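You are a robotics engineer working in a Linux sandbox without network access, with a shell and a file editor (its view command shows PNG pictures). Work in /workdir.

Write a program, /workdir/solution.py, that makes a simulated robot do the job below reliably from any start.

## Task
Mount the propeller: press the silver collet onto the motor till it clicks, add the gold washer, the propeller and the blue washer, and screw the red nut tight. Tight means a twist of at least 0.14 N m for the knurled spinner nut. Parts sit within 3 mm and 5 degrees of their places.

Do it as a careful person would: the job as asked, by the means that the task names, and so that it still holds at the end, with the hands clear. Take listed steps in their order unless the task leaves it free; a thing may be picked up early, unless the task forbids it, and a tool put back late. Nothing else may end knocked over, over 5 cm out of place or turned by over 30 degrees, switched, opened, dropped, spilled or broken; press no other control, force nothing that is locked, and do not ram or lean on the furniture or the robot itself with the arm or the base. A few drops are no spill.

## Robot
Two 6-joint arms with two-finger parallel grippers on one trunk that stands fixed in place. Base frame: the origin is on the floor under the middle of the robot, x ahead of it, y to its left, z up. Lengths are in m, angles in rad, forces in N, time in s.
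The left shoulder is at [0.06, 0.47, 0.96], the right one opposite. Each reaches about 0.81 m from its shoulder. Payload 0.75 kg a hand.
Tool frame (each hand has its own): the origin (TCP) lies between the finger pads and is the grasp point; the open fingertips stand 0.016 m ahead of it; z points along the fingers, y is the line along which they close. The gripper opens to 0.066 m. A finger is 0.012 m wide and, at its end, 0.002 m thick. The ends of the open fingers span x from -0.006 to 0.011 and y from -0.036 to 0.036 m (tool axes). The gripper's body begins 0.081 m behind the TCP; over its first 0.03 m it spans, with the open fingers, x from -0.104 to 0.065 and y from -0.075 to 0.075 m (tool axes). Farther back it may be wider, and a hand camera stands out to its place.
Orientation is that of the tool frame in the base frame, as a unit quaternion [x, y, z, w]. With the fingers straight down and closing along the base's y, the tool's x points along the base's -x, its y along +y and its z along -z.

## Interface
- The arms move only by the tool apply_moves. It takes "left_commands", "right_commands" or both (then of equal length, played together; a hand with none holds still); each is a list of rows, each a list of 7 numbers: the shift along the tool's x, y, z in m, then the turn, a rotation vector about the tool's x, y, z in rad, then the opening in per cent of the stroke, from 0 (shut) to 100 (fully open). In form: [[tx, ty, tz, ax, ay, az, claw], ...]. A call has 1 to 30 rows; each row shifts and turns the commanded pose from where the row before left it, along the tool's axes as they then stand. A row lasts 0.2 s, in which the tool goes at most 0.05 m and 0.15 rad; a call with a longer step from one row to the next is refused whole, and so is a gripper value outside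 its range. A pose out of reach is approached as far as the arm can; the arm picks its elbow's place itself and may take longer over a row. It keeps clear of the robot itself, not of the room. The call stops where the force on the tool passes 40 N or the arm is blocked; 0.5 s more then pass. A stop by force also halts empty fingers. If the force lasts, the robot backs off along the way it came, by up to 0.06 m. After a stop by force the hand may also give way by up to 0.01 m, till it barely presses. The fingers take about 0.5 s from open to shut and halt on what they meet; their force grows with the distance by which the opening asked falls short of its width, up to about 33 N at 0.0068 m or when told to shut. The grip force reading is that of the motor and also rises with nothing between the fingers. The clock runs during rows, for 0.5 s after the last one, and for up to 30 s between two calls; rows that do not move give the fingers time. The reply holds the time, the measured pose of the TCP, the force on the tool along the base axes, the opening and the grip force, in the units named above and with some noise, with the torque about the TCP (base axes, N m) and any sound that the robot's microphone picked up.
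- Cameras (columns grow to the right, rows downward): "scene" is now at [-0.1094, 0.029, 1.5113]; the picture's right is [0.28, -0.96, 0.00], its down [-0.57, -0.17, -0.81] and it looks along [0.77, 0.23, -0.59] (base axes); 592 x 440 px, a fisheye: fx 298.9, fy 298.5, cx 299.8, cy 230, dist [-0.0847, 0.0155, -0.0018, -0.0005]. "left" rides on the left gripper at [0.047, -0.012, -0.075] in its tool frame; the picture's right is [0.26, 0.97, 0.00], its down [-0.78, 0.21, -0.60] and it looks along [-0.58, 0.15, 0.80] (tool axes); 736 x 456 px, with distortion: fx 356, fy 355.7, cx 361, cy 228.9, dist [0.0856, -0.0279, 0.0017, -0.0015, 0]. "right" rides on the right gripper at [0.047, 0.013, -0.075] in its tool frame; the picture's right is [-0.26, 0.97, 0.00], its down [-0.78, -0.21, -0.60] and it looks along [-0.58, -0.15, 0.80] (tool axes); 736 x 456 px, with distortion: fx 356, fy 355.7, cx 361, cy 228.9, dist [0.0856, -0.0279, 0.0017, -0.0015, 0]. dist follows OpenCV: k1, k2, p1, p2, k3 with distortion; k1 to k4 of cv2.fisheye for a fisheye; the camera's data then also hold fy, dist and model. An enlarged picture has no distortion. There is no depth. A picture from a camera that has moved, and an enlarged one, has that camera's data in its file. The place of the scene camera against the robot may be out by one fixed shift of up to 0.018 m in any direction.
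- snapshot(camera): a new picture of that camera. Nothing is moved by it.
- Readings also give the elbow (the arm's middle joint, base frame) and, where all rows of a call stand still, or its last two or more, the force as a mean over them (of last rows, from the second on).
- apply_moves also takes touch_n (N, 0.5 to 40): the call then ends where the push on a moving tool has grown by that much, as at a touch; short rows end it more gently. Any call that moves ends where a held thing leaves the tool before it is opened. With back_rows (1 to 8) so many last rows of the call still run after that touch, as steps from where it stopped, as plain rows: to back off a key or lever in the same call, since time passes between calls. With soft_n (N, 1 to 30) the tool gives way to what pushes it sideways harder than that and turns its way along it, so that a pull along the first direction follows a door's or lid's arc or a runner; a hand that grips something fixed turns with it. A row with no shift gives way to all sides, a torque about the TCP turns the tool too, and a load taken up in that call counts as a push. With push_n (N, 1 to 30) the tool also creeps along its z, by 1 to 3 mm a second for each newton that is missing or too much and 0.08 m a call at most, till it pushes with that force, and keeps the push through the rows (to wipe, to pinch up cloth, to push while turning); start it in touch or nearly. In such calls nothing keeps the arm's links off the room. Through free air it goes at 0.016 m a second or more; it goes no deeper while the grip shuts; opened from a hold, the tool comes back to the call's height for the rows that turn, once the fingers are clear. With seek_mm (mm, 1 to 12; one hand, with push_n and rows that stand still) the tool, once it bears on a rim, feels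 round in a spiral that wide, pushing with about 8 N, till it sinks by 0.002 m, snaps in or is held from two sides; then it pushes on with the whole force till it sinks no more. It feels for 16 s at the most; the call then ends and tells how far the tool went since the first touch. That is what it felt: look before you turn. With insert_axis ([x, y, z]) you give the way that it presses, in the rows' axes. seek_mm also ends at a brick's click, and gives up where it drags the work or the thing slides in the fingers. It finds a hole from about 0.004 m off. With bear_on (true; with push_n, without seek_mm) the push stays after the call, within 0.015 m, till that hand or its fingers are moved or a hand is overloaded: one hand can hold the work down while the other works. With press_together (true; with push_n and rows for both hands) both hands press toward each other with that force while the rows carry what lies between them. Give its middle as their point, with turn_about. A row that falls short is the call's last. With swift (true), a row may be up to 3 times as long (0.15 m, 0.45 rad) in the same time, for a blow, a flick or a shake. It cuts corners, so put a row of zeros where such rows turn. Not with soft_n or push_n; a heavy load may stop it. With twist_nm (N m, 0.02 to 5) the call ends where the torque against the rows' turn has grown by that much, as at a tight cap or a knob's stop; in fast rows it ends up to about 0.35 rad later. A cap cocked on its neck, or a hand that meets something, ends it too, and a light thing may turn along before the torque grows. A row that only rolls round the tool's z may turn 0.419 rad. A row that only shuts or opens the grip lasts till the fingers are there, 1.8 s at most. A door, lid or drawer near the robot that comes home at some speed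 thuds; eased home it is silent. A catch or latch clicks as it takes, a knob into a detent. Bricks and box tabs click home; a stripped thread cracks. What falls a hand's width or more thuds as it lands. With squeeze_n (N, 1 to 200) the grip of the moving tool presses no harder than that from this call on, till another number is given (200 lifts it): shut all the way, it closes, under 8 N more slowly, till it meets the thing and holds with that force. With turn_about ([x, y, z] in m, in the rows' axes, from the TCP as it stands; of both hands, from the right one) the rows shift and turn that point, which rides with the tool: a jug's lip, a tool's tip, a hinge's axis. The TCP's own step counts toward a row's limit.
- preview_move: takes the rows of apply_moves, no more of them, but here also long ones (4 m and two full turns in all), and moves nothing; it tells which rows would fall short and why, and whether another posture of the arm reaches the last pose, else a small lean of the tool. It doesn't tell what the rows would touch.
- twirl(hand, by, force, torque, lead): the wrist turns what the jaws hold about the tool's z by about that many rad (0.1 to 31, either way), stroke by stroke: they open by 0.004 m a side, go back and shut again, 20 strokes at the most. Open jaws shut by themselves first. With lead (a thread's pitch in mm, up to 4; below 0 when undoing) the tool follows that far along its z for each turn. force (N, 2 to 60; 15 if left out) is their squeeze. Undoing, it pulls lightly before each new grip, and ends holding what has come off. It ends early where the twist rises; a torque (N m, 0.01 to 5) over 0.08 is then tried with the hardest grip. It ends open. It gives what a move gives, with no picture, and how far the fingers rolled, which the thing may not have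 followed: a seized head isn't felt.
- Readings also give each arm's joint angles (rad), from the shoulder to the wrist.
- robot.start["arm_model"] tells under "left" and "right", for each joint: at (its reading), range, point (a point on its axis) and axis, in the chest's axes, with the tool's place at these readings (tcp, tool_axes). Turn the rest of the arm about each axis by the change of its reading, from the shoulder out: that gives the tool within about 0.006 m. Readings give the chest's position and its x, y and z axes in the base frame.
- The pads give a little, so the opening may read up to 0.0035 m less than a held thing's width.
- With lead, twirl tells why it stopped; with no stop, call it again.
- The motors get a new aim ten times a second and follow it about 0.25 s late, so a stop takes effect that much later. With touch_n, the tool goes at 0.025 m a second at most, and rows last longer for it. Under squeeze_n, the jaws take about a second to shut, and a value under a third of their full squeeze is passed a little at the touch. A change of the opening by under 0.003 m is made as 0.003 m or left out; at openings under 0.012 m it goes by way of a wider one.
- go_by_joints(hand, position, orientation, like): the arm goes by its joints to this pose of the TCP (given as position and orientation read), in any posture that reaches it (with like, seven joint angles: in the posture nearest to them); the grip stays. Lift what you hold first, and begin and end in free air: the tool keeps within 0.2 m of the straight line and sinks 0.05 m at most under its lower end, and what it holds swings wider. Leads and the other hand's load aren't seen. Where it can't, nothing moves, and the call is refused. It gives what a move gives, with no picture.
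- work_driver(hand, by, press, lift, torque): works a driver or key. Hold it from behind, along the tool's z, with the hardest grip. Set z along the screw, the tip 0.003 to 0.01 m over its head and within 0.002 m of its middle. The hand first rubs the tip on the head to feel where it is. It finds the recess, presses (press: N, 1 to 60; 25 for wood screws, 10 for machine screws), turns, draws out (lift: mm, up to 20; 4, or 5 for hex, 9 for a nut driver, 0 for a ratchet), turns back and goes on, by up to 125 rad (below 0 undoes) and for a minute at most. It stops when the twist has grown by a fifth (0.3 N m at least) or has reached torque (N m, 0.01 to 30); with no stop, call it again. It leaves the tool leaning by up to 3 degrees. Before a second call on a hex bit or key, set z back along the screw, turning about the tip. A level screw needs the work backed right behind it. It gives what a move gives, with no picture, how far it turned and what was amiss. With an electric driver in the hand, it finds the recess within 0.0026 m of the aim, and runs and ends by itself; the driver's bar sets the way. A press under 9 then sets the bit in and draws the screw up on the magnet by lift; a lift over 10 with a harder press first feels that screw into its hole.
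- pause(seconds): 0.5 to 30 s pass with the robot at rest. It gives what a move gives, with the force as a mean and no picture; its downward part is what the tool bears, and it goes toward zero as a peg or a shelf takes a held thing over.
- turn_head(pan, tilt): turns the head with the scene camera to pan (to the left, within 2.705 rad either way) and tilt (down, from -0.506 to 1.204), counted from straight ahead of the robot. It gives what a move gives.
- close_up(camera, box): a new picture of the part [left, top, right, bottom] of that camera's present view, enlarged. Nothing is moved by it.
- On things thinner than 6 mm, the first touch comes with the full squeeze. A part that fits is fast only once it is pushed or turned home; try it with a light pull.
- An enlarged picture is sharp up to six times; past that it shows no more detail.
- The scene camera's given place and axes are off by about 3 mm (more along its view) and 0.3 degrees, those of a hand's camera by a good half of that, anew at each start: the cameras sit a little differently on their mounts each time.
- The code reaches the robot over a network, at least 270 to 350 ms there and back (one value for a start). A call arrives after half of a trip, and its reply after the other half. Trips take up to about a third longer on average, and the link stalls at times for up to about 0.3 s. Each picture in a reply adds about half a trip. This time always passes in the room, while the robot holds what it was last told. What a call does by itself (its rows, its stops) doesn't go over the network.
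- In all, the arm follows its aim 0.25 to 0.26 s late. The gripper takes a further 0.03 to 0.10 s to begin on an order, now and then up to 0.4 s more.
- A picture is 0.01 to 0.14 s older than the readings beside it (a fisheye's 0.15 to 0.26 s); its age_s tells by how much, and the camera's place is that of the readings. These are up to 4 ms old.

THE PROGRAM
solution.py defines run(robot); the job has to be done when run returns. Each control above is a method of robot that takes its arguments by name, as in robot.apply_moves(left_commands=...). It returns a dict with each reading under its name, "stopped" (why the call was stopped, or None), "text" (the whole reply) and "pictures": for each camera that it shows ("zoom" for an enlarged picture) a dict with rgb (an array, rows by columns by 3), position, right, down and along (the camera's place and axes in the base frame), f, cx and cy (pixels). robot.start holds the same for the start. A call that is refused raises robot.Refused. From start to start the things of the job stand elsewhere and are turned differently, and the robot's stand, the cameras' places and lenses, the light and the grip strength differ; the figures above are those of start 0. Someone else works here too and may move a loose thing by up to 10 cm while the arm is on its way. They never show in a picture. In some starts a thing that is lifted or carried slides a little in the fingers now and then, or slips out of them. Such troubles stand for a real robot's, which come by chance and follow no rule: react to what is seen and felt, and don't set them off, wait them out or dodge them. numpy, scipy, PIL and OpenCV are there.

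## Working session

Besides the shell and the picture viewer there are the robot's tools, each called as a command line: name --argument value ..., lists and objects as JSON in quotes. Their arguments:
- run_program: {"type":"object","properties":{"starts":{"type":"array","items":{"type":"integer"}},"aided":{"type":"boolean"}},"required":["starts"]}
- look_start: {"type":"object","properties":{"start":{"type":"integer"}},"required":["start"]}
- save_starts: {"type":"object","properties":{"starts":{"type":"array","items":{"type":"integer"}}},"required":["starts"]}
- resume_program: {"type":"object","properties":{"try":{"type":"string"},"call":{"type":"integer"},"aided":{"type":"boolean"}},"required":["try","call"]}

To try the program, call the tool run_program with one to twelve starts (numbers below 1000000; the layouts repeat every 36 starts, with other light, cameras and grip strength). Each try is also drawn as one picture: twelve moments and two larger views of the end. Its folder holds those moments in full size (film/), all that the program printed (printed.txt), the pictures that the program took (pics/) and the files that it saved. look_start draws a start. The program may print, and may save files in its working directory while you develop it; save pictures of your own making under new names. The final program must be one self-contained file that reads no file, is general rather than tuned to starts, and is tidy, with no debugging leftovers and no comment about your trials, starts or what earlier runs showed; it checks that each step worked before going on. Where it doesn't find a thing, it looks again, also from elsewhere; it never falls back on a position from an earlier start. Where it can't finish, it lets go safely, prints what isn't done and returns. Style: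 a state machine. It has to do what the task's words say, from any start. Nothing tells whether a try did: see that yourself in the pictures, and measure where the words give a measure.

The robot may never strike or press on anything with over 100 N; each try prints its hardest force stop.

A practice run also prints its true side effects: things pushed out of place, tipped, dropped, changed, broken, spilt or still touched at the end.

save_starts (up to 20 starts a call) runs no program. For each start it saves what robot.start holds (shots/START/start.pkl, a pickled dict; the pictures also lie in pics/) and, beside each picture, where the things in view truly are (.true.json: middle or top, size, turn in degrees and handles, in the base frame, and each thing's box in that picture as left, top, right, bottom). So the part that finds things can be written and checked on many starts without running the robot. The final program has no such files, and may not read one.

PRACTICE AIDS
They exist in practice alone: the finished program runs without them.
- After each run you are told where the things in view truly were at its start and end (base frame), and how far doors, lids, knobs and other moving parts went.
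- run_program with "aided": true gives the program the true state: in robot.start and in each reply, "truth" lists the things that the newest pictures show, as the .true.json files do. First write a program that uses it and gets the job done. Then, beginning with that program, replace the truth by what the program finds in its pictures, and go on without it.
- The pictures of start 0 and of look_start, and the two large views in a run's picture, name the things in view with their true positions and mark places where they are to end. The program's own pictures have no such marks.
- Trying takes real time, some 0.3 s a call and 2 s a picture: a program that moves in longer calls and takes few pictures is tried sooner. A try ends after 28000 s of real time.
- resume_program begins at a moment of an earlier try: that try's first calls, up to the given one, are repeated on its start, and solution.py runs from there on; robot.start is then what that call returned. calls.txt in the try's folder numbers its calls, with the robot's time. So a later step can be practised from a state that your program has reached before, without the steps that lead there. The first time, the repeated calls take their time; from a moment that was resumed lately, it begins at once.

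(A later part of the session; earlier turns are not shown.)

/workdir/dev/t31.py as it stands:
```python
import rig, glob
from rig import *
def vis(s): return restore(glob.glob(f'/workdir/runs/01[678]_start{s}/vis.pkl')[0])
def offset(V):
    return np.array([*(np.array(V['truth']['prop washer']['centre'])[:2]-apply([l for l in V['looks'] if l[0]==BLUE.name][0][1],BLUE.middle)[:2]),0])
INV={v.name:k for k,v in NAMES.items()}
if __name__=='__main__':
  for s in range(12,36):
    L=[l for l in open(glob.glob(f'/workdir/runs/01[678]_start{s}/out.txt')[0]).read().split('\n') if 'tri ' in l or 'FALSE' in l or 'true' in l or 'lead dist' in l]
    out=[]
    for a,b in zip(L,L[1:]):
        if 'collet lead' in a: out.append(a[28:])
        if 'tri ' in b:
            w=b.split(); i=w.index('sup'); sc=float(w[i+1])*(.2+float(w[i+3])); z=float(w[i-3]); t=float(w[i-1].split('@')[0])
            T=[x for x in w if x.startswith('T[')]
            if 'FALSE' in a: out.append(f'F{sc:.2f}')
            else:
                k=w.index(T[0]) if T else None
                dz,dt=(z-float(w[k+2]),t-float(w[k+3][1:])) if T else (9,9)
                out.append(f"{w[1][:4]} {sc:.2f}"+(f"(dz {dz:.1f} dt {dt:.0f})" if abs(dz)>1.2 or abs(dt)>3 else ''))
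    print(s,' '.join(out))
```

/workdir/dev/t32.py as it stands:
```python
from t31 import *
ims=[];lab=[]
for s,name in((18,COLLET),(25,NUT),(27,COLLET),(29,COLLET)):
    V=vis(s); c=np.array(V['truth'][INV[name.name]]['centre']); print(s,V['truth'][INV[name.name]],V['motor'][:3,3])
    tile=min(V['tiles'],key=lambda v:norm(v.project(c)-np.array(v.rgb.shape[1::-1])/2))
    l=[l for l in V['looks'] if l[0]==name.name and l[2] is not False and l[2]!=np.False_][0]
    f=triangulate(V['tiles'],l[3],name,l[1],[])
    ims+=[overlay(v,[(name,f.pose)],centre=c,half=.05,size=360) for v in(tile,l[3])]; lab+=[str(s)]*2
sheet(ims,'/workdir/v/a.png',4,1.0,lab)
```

View /workdir/v/a.png

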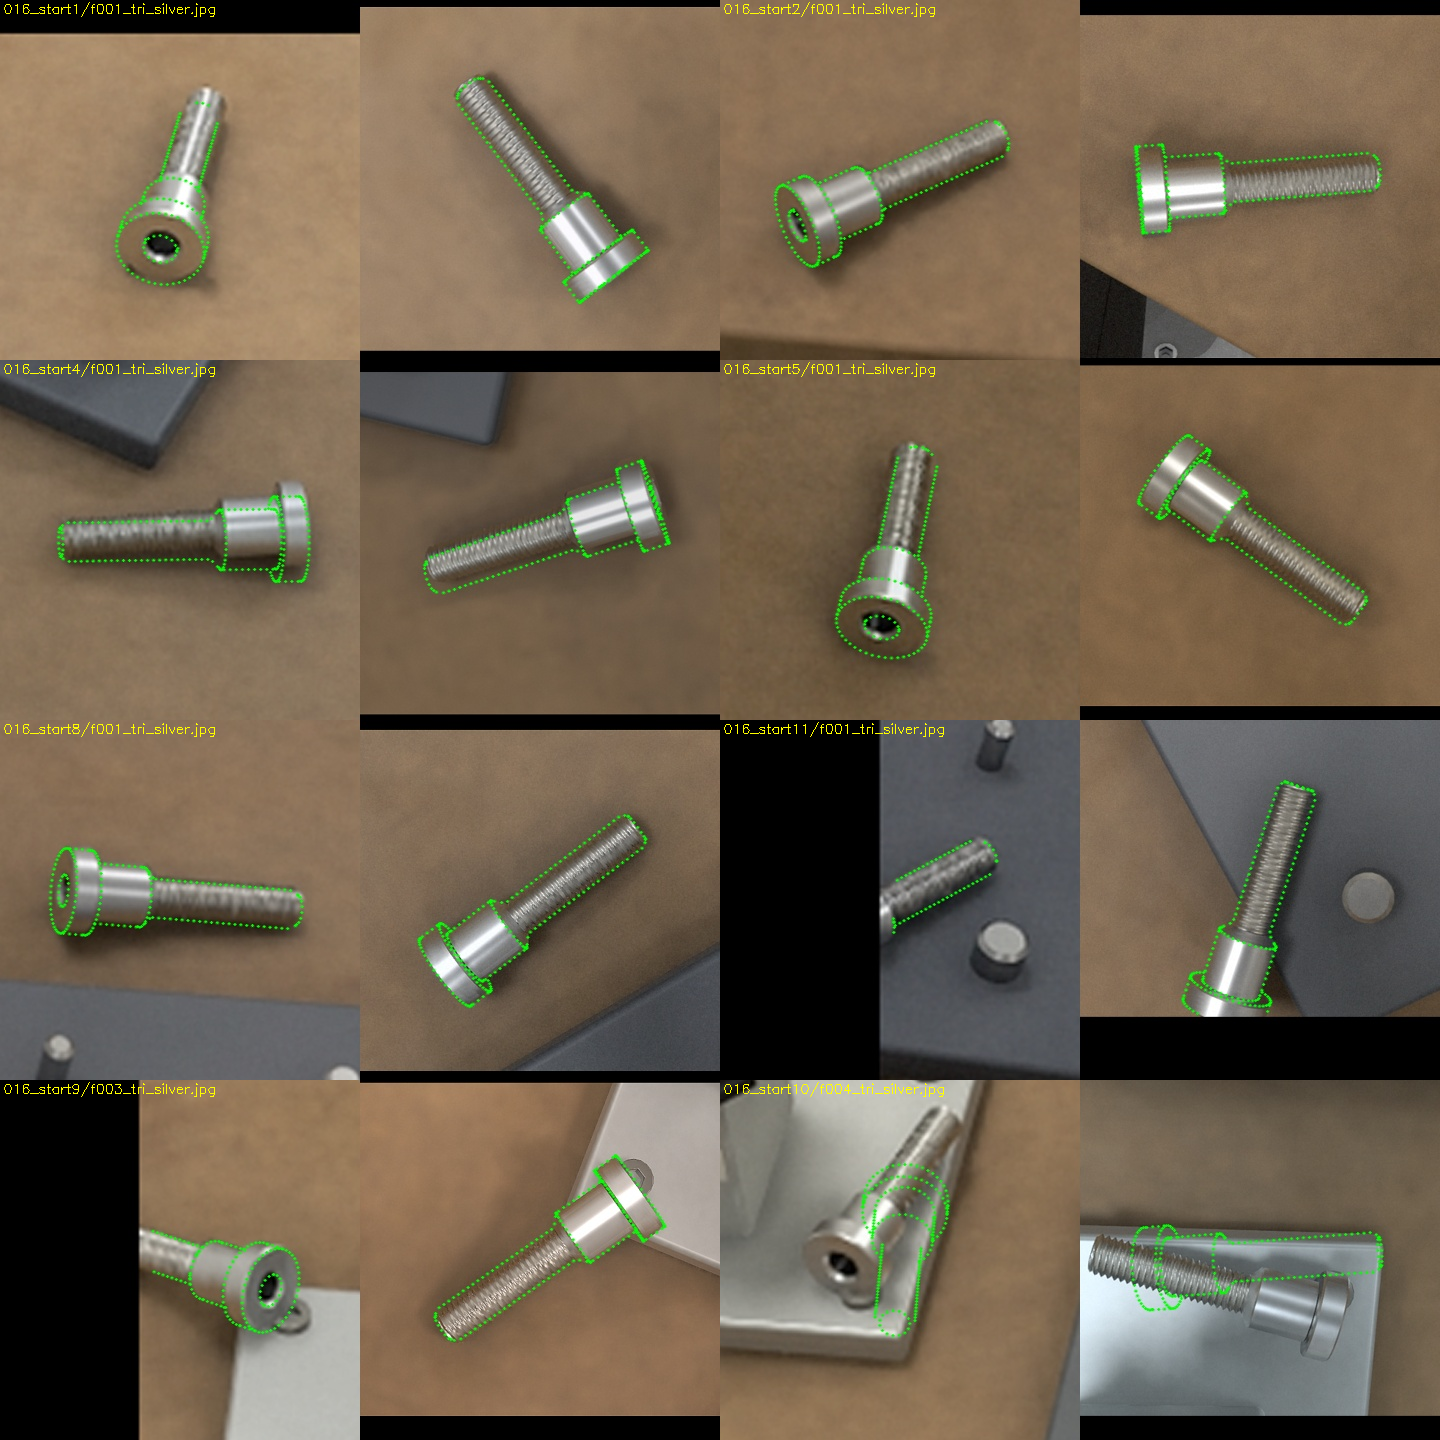

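```bash
cd /workdir/dev; sed -i '1a from sheet import sheet' t32.py; python3 t32.py >/dev/null && echo ok
```

```text
ok
```

View /workdir/v/a.png

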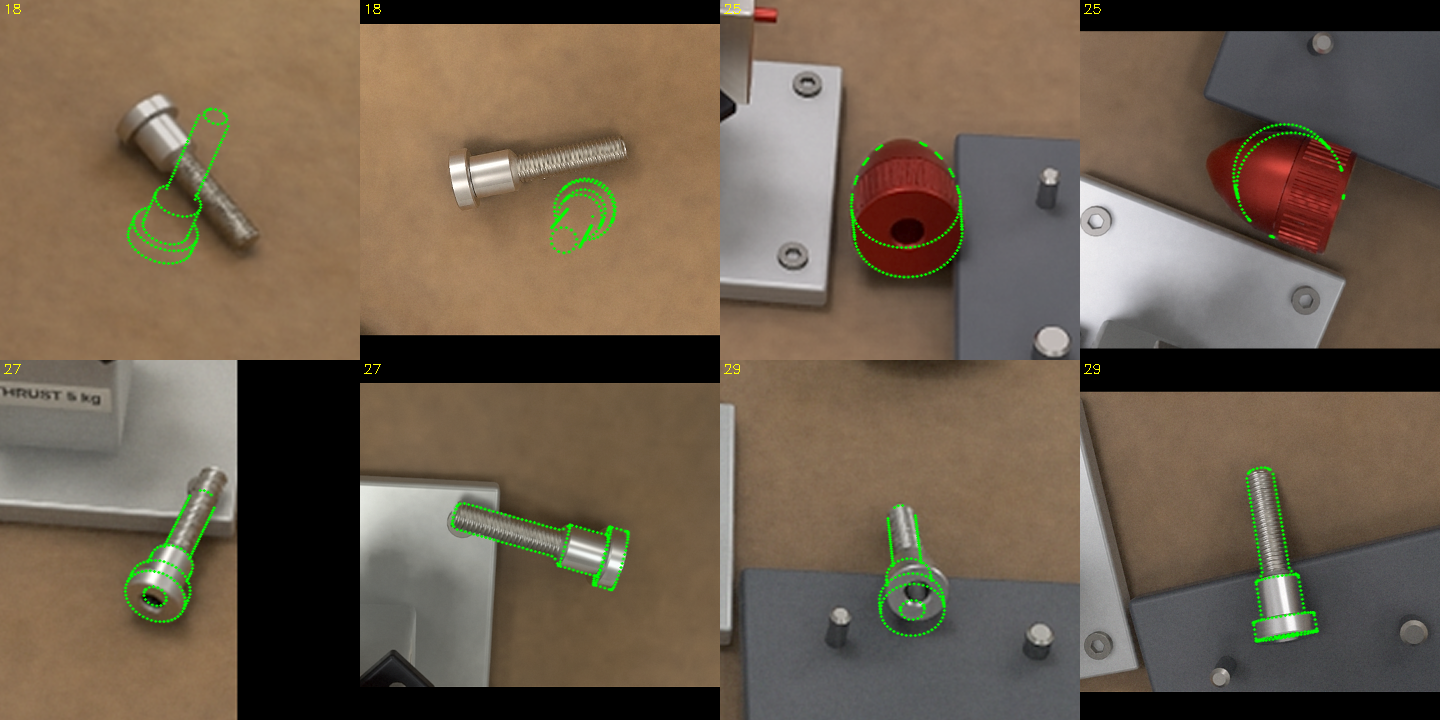

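```bash
cd /workdir; ls; wc -l src/*.py; cat src/00_head.py src/10_geometry.py src/20_view.py src/25_hand.py
```

```text
__pycache__
build.py
dev
pics
runs
sheet.py
shots
solution.py
src
start0
tab.py
v
   24 src/00_head.py
   77 src/10_geometry.py
  144 src/20_view.py
   36 src/25_hand.py
  270 src/30_shapes.py
   24 src/35_parts.py
  113 src/38_search.py
  116 src/40_bench.py
  125 src/50_kinematics.py
  184 src/55_arm.py
   78 src/60_eyes.py
  100 src/65_room.py
  249 src/70_plan.py
   67 src/75_wrench.py
  523 src/80_job.py
 2130 total
"""Mount a propeller: collet, gold washer, propeller, blue washer and spinner nut.

The head camera maps the bench.  The grain of the bench top in that map tells where a hand
camera truly is, which calibrates the soft arms.  Parts are located by fitting their outlines
to the pictures, on the bench, in the fingers and on the motor.  A state machine takes each
part through finding, picking, aligning, seating and checking, and then screws the nut tight.

Lengths are in metres and angles in radians; poses are 4 x 4 matrices in the base frame.
"""
import collections
import enum
import itertools
from dataclasses import dataclass

import cv2
import numpy as np
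from scipy.optimize import least_squares
from scipy.spatial.distance import cdist
from scipy.spatial.transform import Rotation

MM = 0.001
DEG = np.pi / 180
UP = np.array([0.0, 0.0, 1.0])
BENCH_Z = 0.86


# ---------------------------------------------------------------- geometry

def unit(v):
    v = np.asarray(v, float)
    return v / (np.linalg.norm(v, axis=-1, keepdims=True) + 1e-12)


def norm(v):
    return np.linalg.norm(v, axis=-1)


def wrap(angle):
    return (angle + np.pi) % (2 * np.pi) - np.pi


def rot(vector):
    return Rotation.from_rotvec(vector).as_matrix()


def rotvec(matrix):
    return Rotation.from_matrix(matrix).as_rotvec()


def frame(position=(0.0, 0.0, 0.0), axes=np.eye(3)):
    """Pose, or stack of poses, from positions and rotation matrices."""
    position, axes = np.asarray(position, float), np.asarray(axes, float)
    pose = np.zeros(np.broadcast_shapes(position.shape[:-1], axes.shape[:-2]) + (4, 4))
    pose[..., :3, :3], pose[..., :3, 3], pose[..., 3, 3] = axes, position, 1.0
    return pose


def spin(axis, angle):
    """Pose, or stack of poses, that turns about the x, y or z axis (0, 1, 2)."""
    angle = np.asarray(angle, float)
    pose = np.broadcast_to(np.eye(4), angle.shape + (4, 4)).copy()
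    i, j = (axis + 1) % 3, (axis + 2) % 3
    pose[..., i, i] = pose[..., j, j] = np.cos(angle)
    pose[..., j, i], pose[..., i, j] = np.sin(angle), -np.sin(angle)
    return pose


def inverse(pose):
    axes = np.swapaxes(pose[..., :3, :3], -1, -2)
    return frame(-(axes @ pose[..., :3, 3:])[..., 0], axes)


def apply(pose, points):
    return np.asarray(points) @ pose[:3, :3].T + pose[:3, 3]


def shifted(pose, shift):
    return frame(pose[..., :3, 3] + shift, pose[..., :3, :3])


def nudged(pose, step):
    """The pose shifted by step[:3] and turned about its own origin by step[3:], in base axes."""
    return frame(pose[:3, 3] + step[:3], rot(step[3:]) @ pose[:3, :3])


def difference(pose, other):
    """The step that nudges `other` onto `pose`."""
    return np.r_[pose[:3, 3] - other[:3, 3], rotvec(pose[:3, :3] @ other[:3, :3].T)]


def angle_between(a, b):
    return np.arccos(np.clip(np.sum(unit(a) * unit(b), -1), -1, 1))


def grid(*ranges):
    return np.stack(np.meshgrid(*ranges, indexing="ij"), -1).reshape(-1, len(ranges))


def span(half, step):
    count = int(round(half / step))
    return step * np.arange(-count, count + 1)


# ---------------------------------------------------------------- pictures

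class View:
    """A picture with its camera: pose (x right, y down, z ahead), lens and white balance."""

    def __init__(self, rgb, pose, focal, centre, model=None, lens=None, wood=None):
        self.rgb, self.pose, self.model, self.lens = rgb, pose, model, lens
        self.focal, self.centre = np.asarray(focal, float), np.asarray(centre, float)
        self.wood = wood
        self.valid = None
        self.hand = None
        self.placed = True
        self.maps = {}

    @classmethod
    def of(cls, picture):
        axes = np.array([picture["right"], picture["down"], picture["along"]], float).T
        pose = frame(picture["position"], Rotation.from_matrix(axes).as_matrix())
        return cls(picture["rgb"], pose, (picture["f"], picture.get("fy", picture["f"])),
                   (picture["cx"], picture["cy"]), picture.get("model"), picture.get("dist"))

    @property
    def eye(self):
        return self.pose[:3, 3]

    def distort(self, x, y):
        if self.model == "fisheye":
            r = np.hypot(x, y) + 1e-12
            t = np.arctan(r)
            gain = t * np.polyval([*self.lens[3::-1], 1.0], t * t) / r
            return x * gain, y * gain
        if self.model:
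            k1, k2, p1, p2, k3 = self.lens
            r2 = np.minimum(x * x + y * y, 2.5)
            gain = 1 + r2 * (k1 + r2 * (k2 + r2 * k3))
            return (x * gain + 2 * p1 * x * y + p2 * (r2 + 2 * x * x),
                    y * gain + 2 * p2 * x * y + p1 * (r2 + 2 * y * y))
        return x, y

    def project(self, points):
        local = (np.asarray(points) - self.eye) @ self.pose[:3, :3]
        depth = np.maximum(local[..., 2], 1e-4)
        plane = self.distort(local[..., 0] / depth, local[..., 1] / depth)
        return np.stack(plane, -1) * self.focal + self.centre

    def contains(self, pixels, margin=2):
        height, width = self.rgb.shape[:2]
        return ((pixels >= margin) & (pixels < (width - margin, height - margin))).all(-1)

    def pixel_size(self, point):
        return ((point - self.eye) @ self.pose[:3, 2]) / self.focal[0]

    def from_above(self, corner, size, step):
        """This picture as a camera at the same place would take it looking straight down.

        Rows run along x and columns along y of the bench top, from `corner` on.
        """
        focal = (self.eye[2] - BENCH_Z) / step
        axes = np.array([[0.0, 1.0, 0.0], [1.0, 0.0, 0.0], [0.0, 0.0, -1.0]])
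        centre = ((self.eye[:2] - corner) / step)[::-1]
        cells = grid(np.arange(size[0]), np.arange(size[1])) * step + corner
        pixels = self.project(np.c_[cells, np.full(len(cells), BENCH_Z)])
        pixels = pixels.reshape(*size, 2).astype(np.float32)
        top = View(cv2.remap(self.rgb, pixels, None, cv2.INTER_LINEAR), frame(self.eye, axes),
                   (focal, focal), centre, wood=self.wood)
        top.valid = self.contains(pixels)
        return top

    def reduced(self, size, point):
        """The same view with pixels that have at least this size at the point."""
        factor = max(size / self.pixel_size(point), 1)
        rgb = cv2.resize(self.rgb, None, fx=1 / factor, fy=1 / factor, interpolation=cv2.INTER_AREA)
        small = View(rgb, self.pose, self.focal / factor, (self.centre + 0.5) / factor - 0.5,
                     self.model, self.lens, self.wood)
        small.hand = self.hand
        return small

    def tones(self):
        """Log brightness, log red/green and log green/blue of each pixel."""
        logs = np.log(cv2.GaussianBlur(self.rgb.astype(np.float32), (0, 0), 0.8) + 4)
        return np.dstack([logs.max(2), logs[..., 0] - logs[..., 1], logs[..., 1] - logs[..., 2]])

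    def find_wood(self):
        """The tone of the bench top, which serves as this camera's white balance."""
        tones = self.tones()[::3, ::3].reshape(-1, 3)
        brown = ((tones > (3.8, 0.08, 0.12)) & (tones < (5.54, 0.6, 0.8))).all(1)
        return np.median(tones[brown], 0) if brown.sum() > 500 else None

    def colour(self, name):
        """How well each pixel fits the named colour, from 0 to 1."""
        if name not in self.maps:
            tones = self.tones() - np.float32(self.wood)
            low, high, soft = (np.float32(x) for x in COLOURS[name])
            fit = np.clip(1 + np.minimum(tones - low, high - tones) / soft, 0, 1).min(2)
            if name == "shiny":
                fit *= self.glitter(tones[..., 0])
            self.maps[name] = fit if self.valid is None else fit * self.valid
        return self.maps[name]

    def glitter(self, light):
        """How much the brightness varies over a few millimetres, from 0 to 1."""
        size = np.clip(1.2 * MM * self.focal[0] / max(self.eye[2] - BENCH_Z, 0.1), 1, 10)
        detail = np.abs(light - cv2.GaussianBlur(light, (0, 0), 1.5 * size))
        return np.clip(cv2.GaussianBlur(detail, (0, 0), size) / 0.06 - 0.3, 0, 1)

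    def edges(self):
        """Edge strength from 0 to 1 for each of eight edge directions, a little spread out."""
        if "edges" not in self.maps:
            image = cv2.GaussianBlur(self.rgb.astype(np.float32), (0, 0), 0.7)
            level = cv2.GaussianBlur(image, (0, 0), 2.5) + 12
            across, down = (contrast(cv2.Sobel(image, -1, *d) / 8 / level) for d in ((1, 0), (0, 1)))
            xx, yy, xy = ((a * b).sum(2) for a, b in ((across, across), (down, down), (across, down)))
            strength, direction = np.sqrt(xx + yy), np.arctan2(2 * xy, xx - yy)
            strength = strength / (strength + 0.08)
            layers = []
            for k in range(8):
                layer = strength * np.maximum(np.cos(direction - k * np.pi / 4), 0) ** 2
                layer = cv2.GaussianBlur(cv2.dilate(layer, np.ones((2, 2))), (0, 0), 0.8)
                layers.append(layer)
            self.maps["edges"] = np.array(layers)
        return self.maps["edges"]


def contrast(change):
    """A relative change of colour, weighted so that hue counts for more than shade."""
    shade = change.mean(-1, keepdims=True)
    return 0.5 * shade + 1.5 * (change - shade)


TYPICAL_WOOD = np.array([4.9, 0.24, 0.33])
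# Ranges of brightness, red/green and green/blue (logs, relative to the wood), and their softness.
COLOURS = {
    "wood": ((-1.2, -0.06, -0.1), (0.7, 0.06, 0.1), (0.2, 0.04, 0.06)),
    "red": ((-1.3, 0.45, -0.7), (1.5, 4.0, 0.15), (0.3, 0.2, 0.2)),
    "gold": ((-1.3, -0.25, 0.45), (1.5, 0.25, 4.0), (0.3, 0.1, 0.2)),
    "blue": ((-1.3, -4.0, -2.0), (1.5, -0.75, -0.75), (0.3, 0.2, 0.15)),
    "orange": ((-0.3, 0.17, 0.1), (1.5, 0.7, 0.9), (0.3, 0.08, 0.1)),
    "grey": ((-1.2, -0.6, -0.65), (0.3, -0.25, -0.28), (0.3, 0.1, 0.1)),
    "silver": ((-0.4, -0.5, -0.6), (1.5, -0.15, -0.15), (0.4, 0.1, 0.1)),
    "shiny": ((-0.9, -0.5, -0.6), (1.5, -0.03, -0.03), (0.4, 0.1, 0.1)),
    "black": ((-4.0, -0.6, -0.7), (-1.1, 0.2, 0.1), (0.3, 0.2, 0.2)),
}


# ---------------------------------------------------------------- the shape of a hand

# The hand's body as boxes in the tool frame: the lowest and the highest corner of each.
BODY = np.array([
    [(-28, -48, -80), (28, 48, -40)], [(-39, -76, -104), (18, 76, -78)],
    [(18, -25, -112), (65, 25, -73)], [(-103, -22, -139), (-39, 22, -91)],
    [(-117, -22, -139), (-103, 22, -112)], [(-40, -45, -160), (40, 45, -104)],
    [(-35, -35, -235), (35, 35, -160)]], np.float32) * MM
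BODY_CORNERS = np.vstack([grid(*box.T) for box in BODY])
FINGERTIPS = grid([0.5 * MM, 6.5 * MM], [-0.5, 0.5], [16 * MM])
PINCH = np.array([3.0, 0.0, 10.5]) * MM


def finger_gap(points, shut, opened):
    """Distance of points in the tool frame from the fingers, between these two openings."""
    x, y, back = points[..., 0], np.abs(points[..., 1]), 16 * MM - points[..., 2]
    return np.max([-back, back - 60 * MM, 0.92 * (0.5 * MM - 0.41 * back - x),
                   x - 6.5 * MM - 0.22 * back, shut / 2 - 1.1 * MM + 0.1 * back - y,
                   0.92 * (y - opened / 2 - 1 * MM - 0.42 * back)], 0)


def body_gap(points):
    """Distance of points in the tool frame from the hand's body."""
    x, y, z = np.moveaxis(points, -1, 0)
    gap = np.inf
    for low, high in BODY:
        outside = [np.maximum(low[k] - c, c - high[k]) for k, c in enumerate((x, y, z))]
        gap = np.minimum(gap, np.maximum(np.maximum(outside[0], outside[1]), outside[2]))
    return gap


def in_frames(poses, points):
    """The points as seen from each of a stack of poses."""
    return np.float32(points - poses[..., None, :3, 3]) @ np.float32(poses[..., :3, :3])
```

```bash
cd /workdir; cat src/30_shapes.py src/35_parts.py
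```

```text
# ---------------------------------------------------------------- shapes and outline fitting

class Shape:
    """A turned part.  Its z axis points up once it is mounted; its origin is at its base.

    The profile lists (radius, height, sharp) in mm, outward along the base and then upward.
    Marks are further points (x, y, z in mm) by colour that help to tell it from other things.
    """

    CELL = 0.25 * MM

    def __init__(self, name, colour, profile, marks=None):
        self.name, self.colour = name, colour
        self.profile = np.array([p[:2] for p in profile], float) * MM
        self.sharp = np.array([bool(p[2]) for p in profile])
        self.radius, self.height = self.profile.max(0)
        self.middle = np.array([0.0, 0.0, self.height / 2])
        self.marks = {c: np.array(points, float) * MM for c, points in (marks or {}).items()}
        size = (np.array([self.height, self.radius]) / self.CELL).astype(int) + 6
        section = np.zeros(size + (0, 4), np.uint8)
        corners = (self.profile / self.CELL + (4, 2)).round().astype(np.int32)
        corners[self.profile[:, 0] == 0, 0] = 0
        cv2.fillPoly(section, [corners], 1)
        self.section = cv2.erode(section, np.ones((3, 3)))[:, 4:] > 0
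        self.skin = self.surface(max(self.radius / 3.5, 2.5 * MM))

    def holds(self, points):
        """Which of these points, in the shape's own frame, lie inside it."""
        rows = np.clip(points[..., 2] / self.CELL + 2.5, 0, self.section.shape[0] - 1)
        columns = np.hypot(points[..., 0], points[..., 1]) / self.CELL + 0.5
        columns = np.minimum(columns, self.section.shape[1] - 1)
        return self.section[rows.astype(int), columns.astype(int)]

    def faces(self, step):
        """Rings (radius, height) that cover the surface, with the outward normal of each."""
        starts, runs = self.profile[:-1], np.diff(self.profile, axis=0)
        counts = np.maximum(1, np.rint(norm(runs) / step)).astype(int)
        face = np.repeat(np.arange(len(runs)), counts)
        share = (np.arange(len(face)) - (np.cumsum(counts) - counts)[face] + 0.5) / counts[face]
        return starts[face] + share[:, None] * runs[face], unit(runs[:, ::-1] * (1, -1))[face]

    def surface(self, step):
        """Points all over the surface, and their normals."""
        points, normals = [], []
        for (radius, height), (out, up) in zip(*self.faces(step)):
            count = max(4, int(2 * np.pi * radius / step))
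            points.append(ring(radius, height, count))
            normals.append(ring(out, up, count))
        return np.vstack(points), np.vstack(normals)

    def outline(self, eye, step):
        """Points on rims and silhouettes as seen from `eye`, and the directions across them."""
        points, normals = [], []
        for radius, height in self.profile[self.sharp]:
            rim = ring(radius, height, max(12, int(2 * np.pi * radius / step)))
            points.append(rim)
            normals.append(unit(rim * (1, 1, 0) * (height - eye[2]) - np.outer((rim - eye)[:, :2] * rim[:, :2] @ (1, 1), UP)))
        (radius, height), (out, up) = (columns.T for columns in self.faces(step))
        cosine = (out * radius - up * (eye[2] - height)) / (out * norm(eye[:2]) + 1e-12)
        grazed = np.abs(cosine) < 1
        for side in (-1, 1):
            turn = np.arctan2(eye[1], eye[0]) + side * np.arccos(np.clip(cosine, -1, 1))
            points.append(np.c_[radius * np.cos(turn), radius * np.sin(turn), height][grazed])
            normals.append(np.c_[out * np.cos(turn), out * np.sin(turn), up][grazed])
        return np.vstack(points), np.vstack(normals)


def ring(radius, height, count):
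    turn = (np.arange(count) + 0.5) * 2 * np.pi / count
    return np.c_[radius * np.cos(turn), radius * np.sin(turn), np.full(count, height)]


SIGHT_LINE = np.geomspace(0.4 * MM, 60 * MM, 22)[:, None, None]
FAR_SIGHT_LINE = np.arange(50 * MM, 260 * MM, 12 * MM)[:, None, None]


def visible(view, points, solids):
    """Which points the view shows, past the given (shape, pose) solids and the hand."""
    towards = unit(view.eye - points)
    line = points + SIGHT_LINE * towards
    seen = view.contains(view.project(points), 4)
    for shape, pose in solids:
        seen &= ~shape.holds(apply(inverse(pose), line)).any(0)
    if view.hand:
        tool, width = view.hand
        seen &= finger_gap(in_frames(tool, line), width, width).min(0) > 0.8 * MM
        if norm(view.eye - tool[:3, 3]) > 0.3:
            seen &= body_gap(in_frames(tool, points + FAR_SIGHT_LINE * towards)).min(0) > 0
    return seen


def seen_outline(view, shape, pose, step, others=()):
    points, normals = shape.outline(apply(inverse(pose), view.eye), step)
    points, normals = apply(pose, points), normals @ pose[:3, :3].T
    seen = visible(view, points, [(shape, pose), *others])
    return points[seen], normals[seen]


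def look_up(view, image, points, shifts, layers=0):
    """Values of a map (in the given layers) at the points, for each shift of the points."""
    height, width = image.shape[-2:]
    axes = view.pose[:3, :3] * (*view.focal, 1)
    own, moves = np.float32((points - view.eye) @ axes), np.float32(shifts @ axes)
    x, y, depth = (own[:, k] + moves[:, k, None] for k in range(3))
    column = np.clip(x / depth + np.float32(view.centre[0] + 0.5), 0, width - 1).astype(np.int32)
    row = np.clip(y / depth + np.float32(view.centre[1] + 0.5), 0, height - 1).astype(np.int32)
    return image.ravel()[(layers * height + row) * width + column]


def halo(view, shape, pose):
    """Points that appear a little outside the shape's silhouette."""
    middle = apply(pose, shape.middle)
    ray = unit(middle - view.eye)
    side = unit(np.cross(ray, view.pose[:3, 1]))
    plane = np.array([side, np.cross(ray, side)])
    flat = (apply(pose, shape.skin[0]) - middle) @ plane.T
    directions = ring(1, 0, 24)[:, :2]
    outermost = flat[np.argmax(directions @ flat.T, 1)]
    hull = outermost + 5.5 * MM * directions
    return middle + np.vstack([hull, *(hull + t * (np.roll(hull, 1, 0) - hull) for t in (0.33, 0.67))]) @ plane


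def colour_score(view, shape, pose, shifts, others=()):
    """How much the shape's visible parts show their colours and its surroundings do not."""
    points, normals = apply(pose, shape.skin[0]), shape.skin[1] @ pose[:3, :3].T
    facing = points[np.sum(normals * unit(view.eye - points), 1) > 0.35]
    groups = [(shape.colour, facing[::len(facing) // 40 + 1])]
    groups += [(colour, apply(pose, marks)) for colour, marks in shape.marks.items()]
    groups = [(c, p[visible(view, p, [(shape, pose), *others])]) for c, p in groups]
    scores = [look_up(view, view.colour(c), p, shifts).mean(1) for c, p in groups if len(p)]
    if not scores:
        return np.zeros(len(shifts))
    outside = look_up(view, view.colour(shape.colour), halo(view, shape, pose)[::2], shifts).mean(1)
    return np.mean(scores, 0) * (1 - outside)


def scan(view, shape, pose, shifts, others=()):
    """How well the view agrees with the shape at this pose moved by each of the shifts."""
    points, normals = seen_outline(view, shape, pose, 3 * MM, others)
    if len(points) < 8:
        return np.zeros(len(shifts))
    across = view.project(points + MM * normals) - view.project(points)
    layers = np.rint(np.arctan2(across[:, 1], across[:, 0]) * 8 / np.pi).astype(np.int32) % 8
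    edges = look_up(view, view.edges(), points, shifts, layers).mean(1)
    return edges * (0.2 + colour_score(view, shape, pose, shifts, others))


class Edges:
    """The edge strength across a shape's outline, sampled in one or more views."""

    SAMPLES = 41

    def __init__(self, views, shape, pose, reach, others):
        self.offsets = np.linspace(-reach, reach, self.SAMPLES)
        centre = apply(pose, shape.middle)
        rows, strengths, pixels = [np.zeros((0, 6))], [np.zeros((0, self.SAMPLES))], [[]]
        for view in views:
            pixel = view.pixel_size(centre)
            step = max(1.2 * MM, 3 * pixel)
            points, normals = seen_outline(view, shape, pose, step, others)
            if len(points):
                strengths.append(self.sample(view, points, normals, step, pixel))
                rows.append(np.c_[normals, np.cross(points - pose[:3, 3], normals)])
                pixels.append(np.full(len(points), pixel))
        self.jacobian, self.strength = np.vstack(rows), np.vstack(strengths)
        self.noise = 0.1 * MM + 0.4 * np.concatenate(pixels)

    def sample(self, view, points, normals, step, pixel):
        along = unit(np.cross(normals, points - view.eye))
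        spacing = self.offsets[1] - self.offsets[0]
        lines = points[:, None] + self.offsets[:, None] * normals[:, None]
        colours = np.mean([cv2.remap(view.rgb, view.project(lines + t * step * along[:, None])
                                     .astype(np.float32), None, cv2.INTER_LINEAR,
                                     borderMode=cv2.BORDER_REPLICATE)
                           for t in (-0.4, -0.2, 0, 0.2, 0.4)], 0, dtype=np.float32)
        width = max(0.8 * pixel / spacing, 0.6)
        sharp, level = (cv2.GaussianBlur(colours, (0, 1), sigma, borderType=cv2.BORDER_REPLICATE)
                        for sigma in (width, 5 * width))
        strength = norm(contrast(np.gradient(sharp, axis=1) * 2 * width / (level + 12)))
        return strength / (strength + 0.06)

    def best_step(self, spread, rng):
        """The step of the pose, among many tried at random, that puts most of it on edges."""
        strength = self.strength - self.strength.mean(1, keepdims=True)
        strength = np.pad(strength.astype(np.float32), ((0, 0), (1, 1)))
        spacing, index = self.offsets[1] - self.offsets[0], np.arange(len(strength))
        best, scale = np.zeros(6), 1.0
        for blur in (2.0, 1.5, 1.0, 0.6):
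            smooth = cv2.GaussianBlur(strength, (0, 1), blur)
            draws = best + scale * rng.standard_normal((900, 6)) * rng.random((900, 1)) ** 0.5
            draws[0] = best
            slots = draws @ (self.jacobian @ spread).T / spacing + self.SAMPLES / 2 + 1
            score = smooth[index, np.clip(slots, 0, self.SAMPLES + 1).astype(int)].mean(1)
            best, scale = draws[np.argmax(score - 0.003 * (draws ** 2).sum(1))], scale / 2
        return spread @ best

    def nearest(self):
        """For each outline point the offset of the most likely edge, and its weight."""
        s, index = self.strength, np.arange(len(self.strength))
        peak = np.zeros_like(s)
        peak[:, 1:-1] = s[:, 1:-1] * (s[:, 1:-1] >= s[:, :-2]) * (s[:, 1:-1] > s[:, 2:])
        closeness = 1 / (1 + (self.offsets / (2.5 * self.noise[:, None])) ** 2)
        k = np.clip(np.argmax(peak ** 2 * closeness, 1), 1, self.SAMPLES - 2)
        before, at, after = s[index, k - 1], s[index, k], s[index, k + 1]
        part = np.clip(0.5 * (before - after) / np.minimum(before - 2 * at + after, -1e-6), -1, 1)
        offset = self.offsets[k] + part * (self.offsets[1] - self.offsets[0])
        weight = np.clip(peak[index, k] / 0.5, 0, 1) ** 2 / (1 + (offset / (1.5 * self.noise)) ** 2)
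        return offset, weight


@dataclass
class Fit:
    pose: np.ndarray
    support: float
    colour: float

    @property
    def score(self):
        return self.support * (0.2 + self.colour)

    @property
    def convincing(self):
        return self.support > 0.1 and self.colour > 0.2


def leeway(shift, turn, axes=np.eye(3)):
    """How far a pose may be off: shifts (mm) and turns (degrees) along the given axes."""
    spread = np.zeros((6, 6))
    spread[:3, :3] = axes * np.asarray(shift) * MM
    spread[3:, 3:] = axes * np.asarray(turn) * DEG
    return spread


def fit(views, shape, pose, spread, others=(), reach=3 * MM):
    """The pose near the given one at which the shape's outline lies on edges in the views."""
    views = [v for v in views if v.contains(v.project(apply(pose, shape.middle)), -30)]
    rng = np.random.default_rng(0)
    axis = pose[:3, 2]
    spread = spread.copy()
    spread[3:] -= np.outer(axis, axis @ spread[3:])
    spread[:3] -= np.cross(spread[3:].T, axis * shape.middle[2]).T
    start, found = pose, np.zeros(6)
    for stage in range(7):
        edges = Edges(views, shape, pose, reach if stage < 1 else 1.5 * MM, others)
        if len(edges.strength) < 12:
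            return Fit(start, 0.0, 0.0)
        if stage < 2:
            scale = min(1.0, 0.6 * edges.offsets[-1] / norm(edges.jacobian @ spread).mean())
            found += np.linalg.pinv(spread) @ edges.best_step(spread * scale, rng)
        else:
            offset, weight = edges.nearest()
            rows = edges.jacobian @ spread / edges.noise[:, None]
            weighted = 0.2 * rows.T * weight
            found += np.linalg.solve(weighted @ rows + np.eye(6),
                                     weighted @ (offset / edges.noise) - found)
        pose = nudged(start, spread @ found)
    return judge(views, shape, pose, others)


def judge(views, shape, pose, others=()):
    """How well the views bear out the shape at this very pose."""
    strength = Edges(views, shape, pose, 3 * MM, others).strength
    if len(strength) < 12:
        return Fit(pose, 0.0, 0.0)
    middle = Edges.SAMPLES // 2
    support = strength[:, middle - 1:middle + 2].max(1).mean() - strength.mean()
    colour = max(colour_score(view, shape, pose, np.zeros((1, 3)), others)[0] for view in views)
    return Fit(pose, float(support), float(colour))


def washer(name, colour, bore, radius, height, marks=None):
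    corners = [(bore, 0), (radius, 0), (radius, height), (bore, height), (bore, 0)]
    return Shape(name, colour, [(*c, i < 4) for i, c in enumerate(corners)], marks)


COLLET = Shape("silver collet", "shiny", [
    (3.2, 14, 0), (3.2, 0, 1), (8.5, 0, 1), (8.5, 5, 1), (6, 5, 1), (6, 16, 1), (3.85, 18, 0),
    (3.85, 47, 0), (2.9, 48, 1), (0, 48, 0), (0, 14, 0)])
GOLD = washer("gold washer", "gold", 6.3, 14, 13)
PROPELLER = washer("propeller", "grey", 4.3, 11, 12, {
    "grey": [(x * s, y, 6) for s in (-1, 1) for x in range(25, 96, 10) for y in (-3, 3)],
    "orange": [(x * s, 0, 6) for s in (-1, 1) for x in (110, 114, 118, 122)]})
PEG_SEAT = 19 * MM
BLUE = washer("blue washer", "blue", 4.3, 12, 5)
NUT = Shape("red nut", "red", [
    (4, 14, 0), (4, 0, 1), (15, 0, 1), (15, 14, 1), (14.5, 18, 0), (13.2, 23, 0), (11, 28, 0),
    (8, 33, 0), (4.5, 37, 0), (2, 38.7, 0), (0, 39, 0), (0, 14, 0)])
MOTOR = Shape("motor", "black", [
    (0, 62, 0), (21, 62, 1), (21, 91.3, 0), (20.5, 92, 1), (20.5, 94.3, 1), (9, 100.5, 0),
    (7, 100.5, 1), (7, 102, 1), (3, 102, 0), (3, 117, 1), (2, 118, 1), (0, 118, 0)], {
    "red": [(x, y, 99) for x in (-10, 10) for y in (-10, 10)] + [(-22, y, 58) for y in (-6, 0, 6)],
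    "silver": [(x, y, 8) for x in (-35, -15, 5) for y in (-48, -36, 36, 48)]})
```

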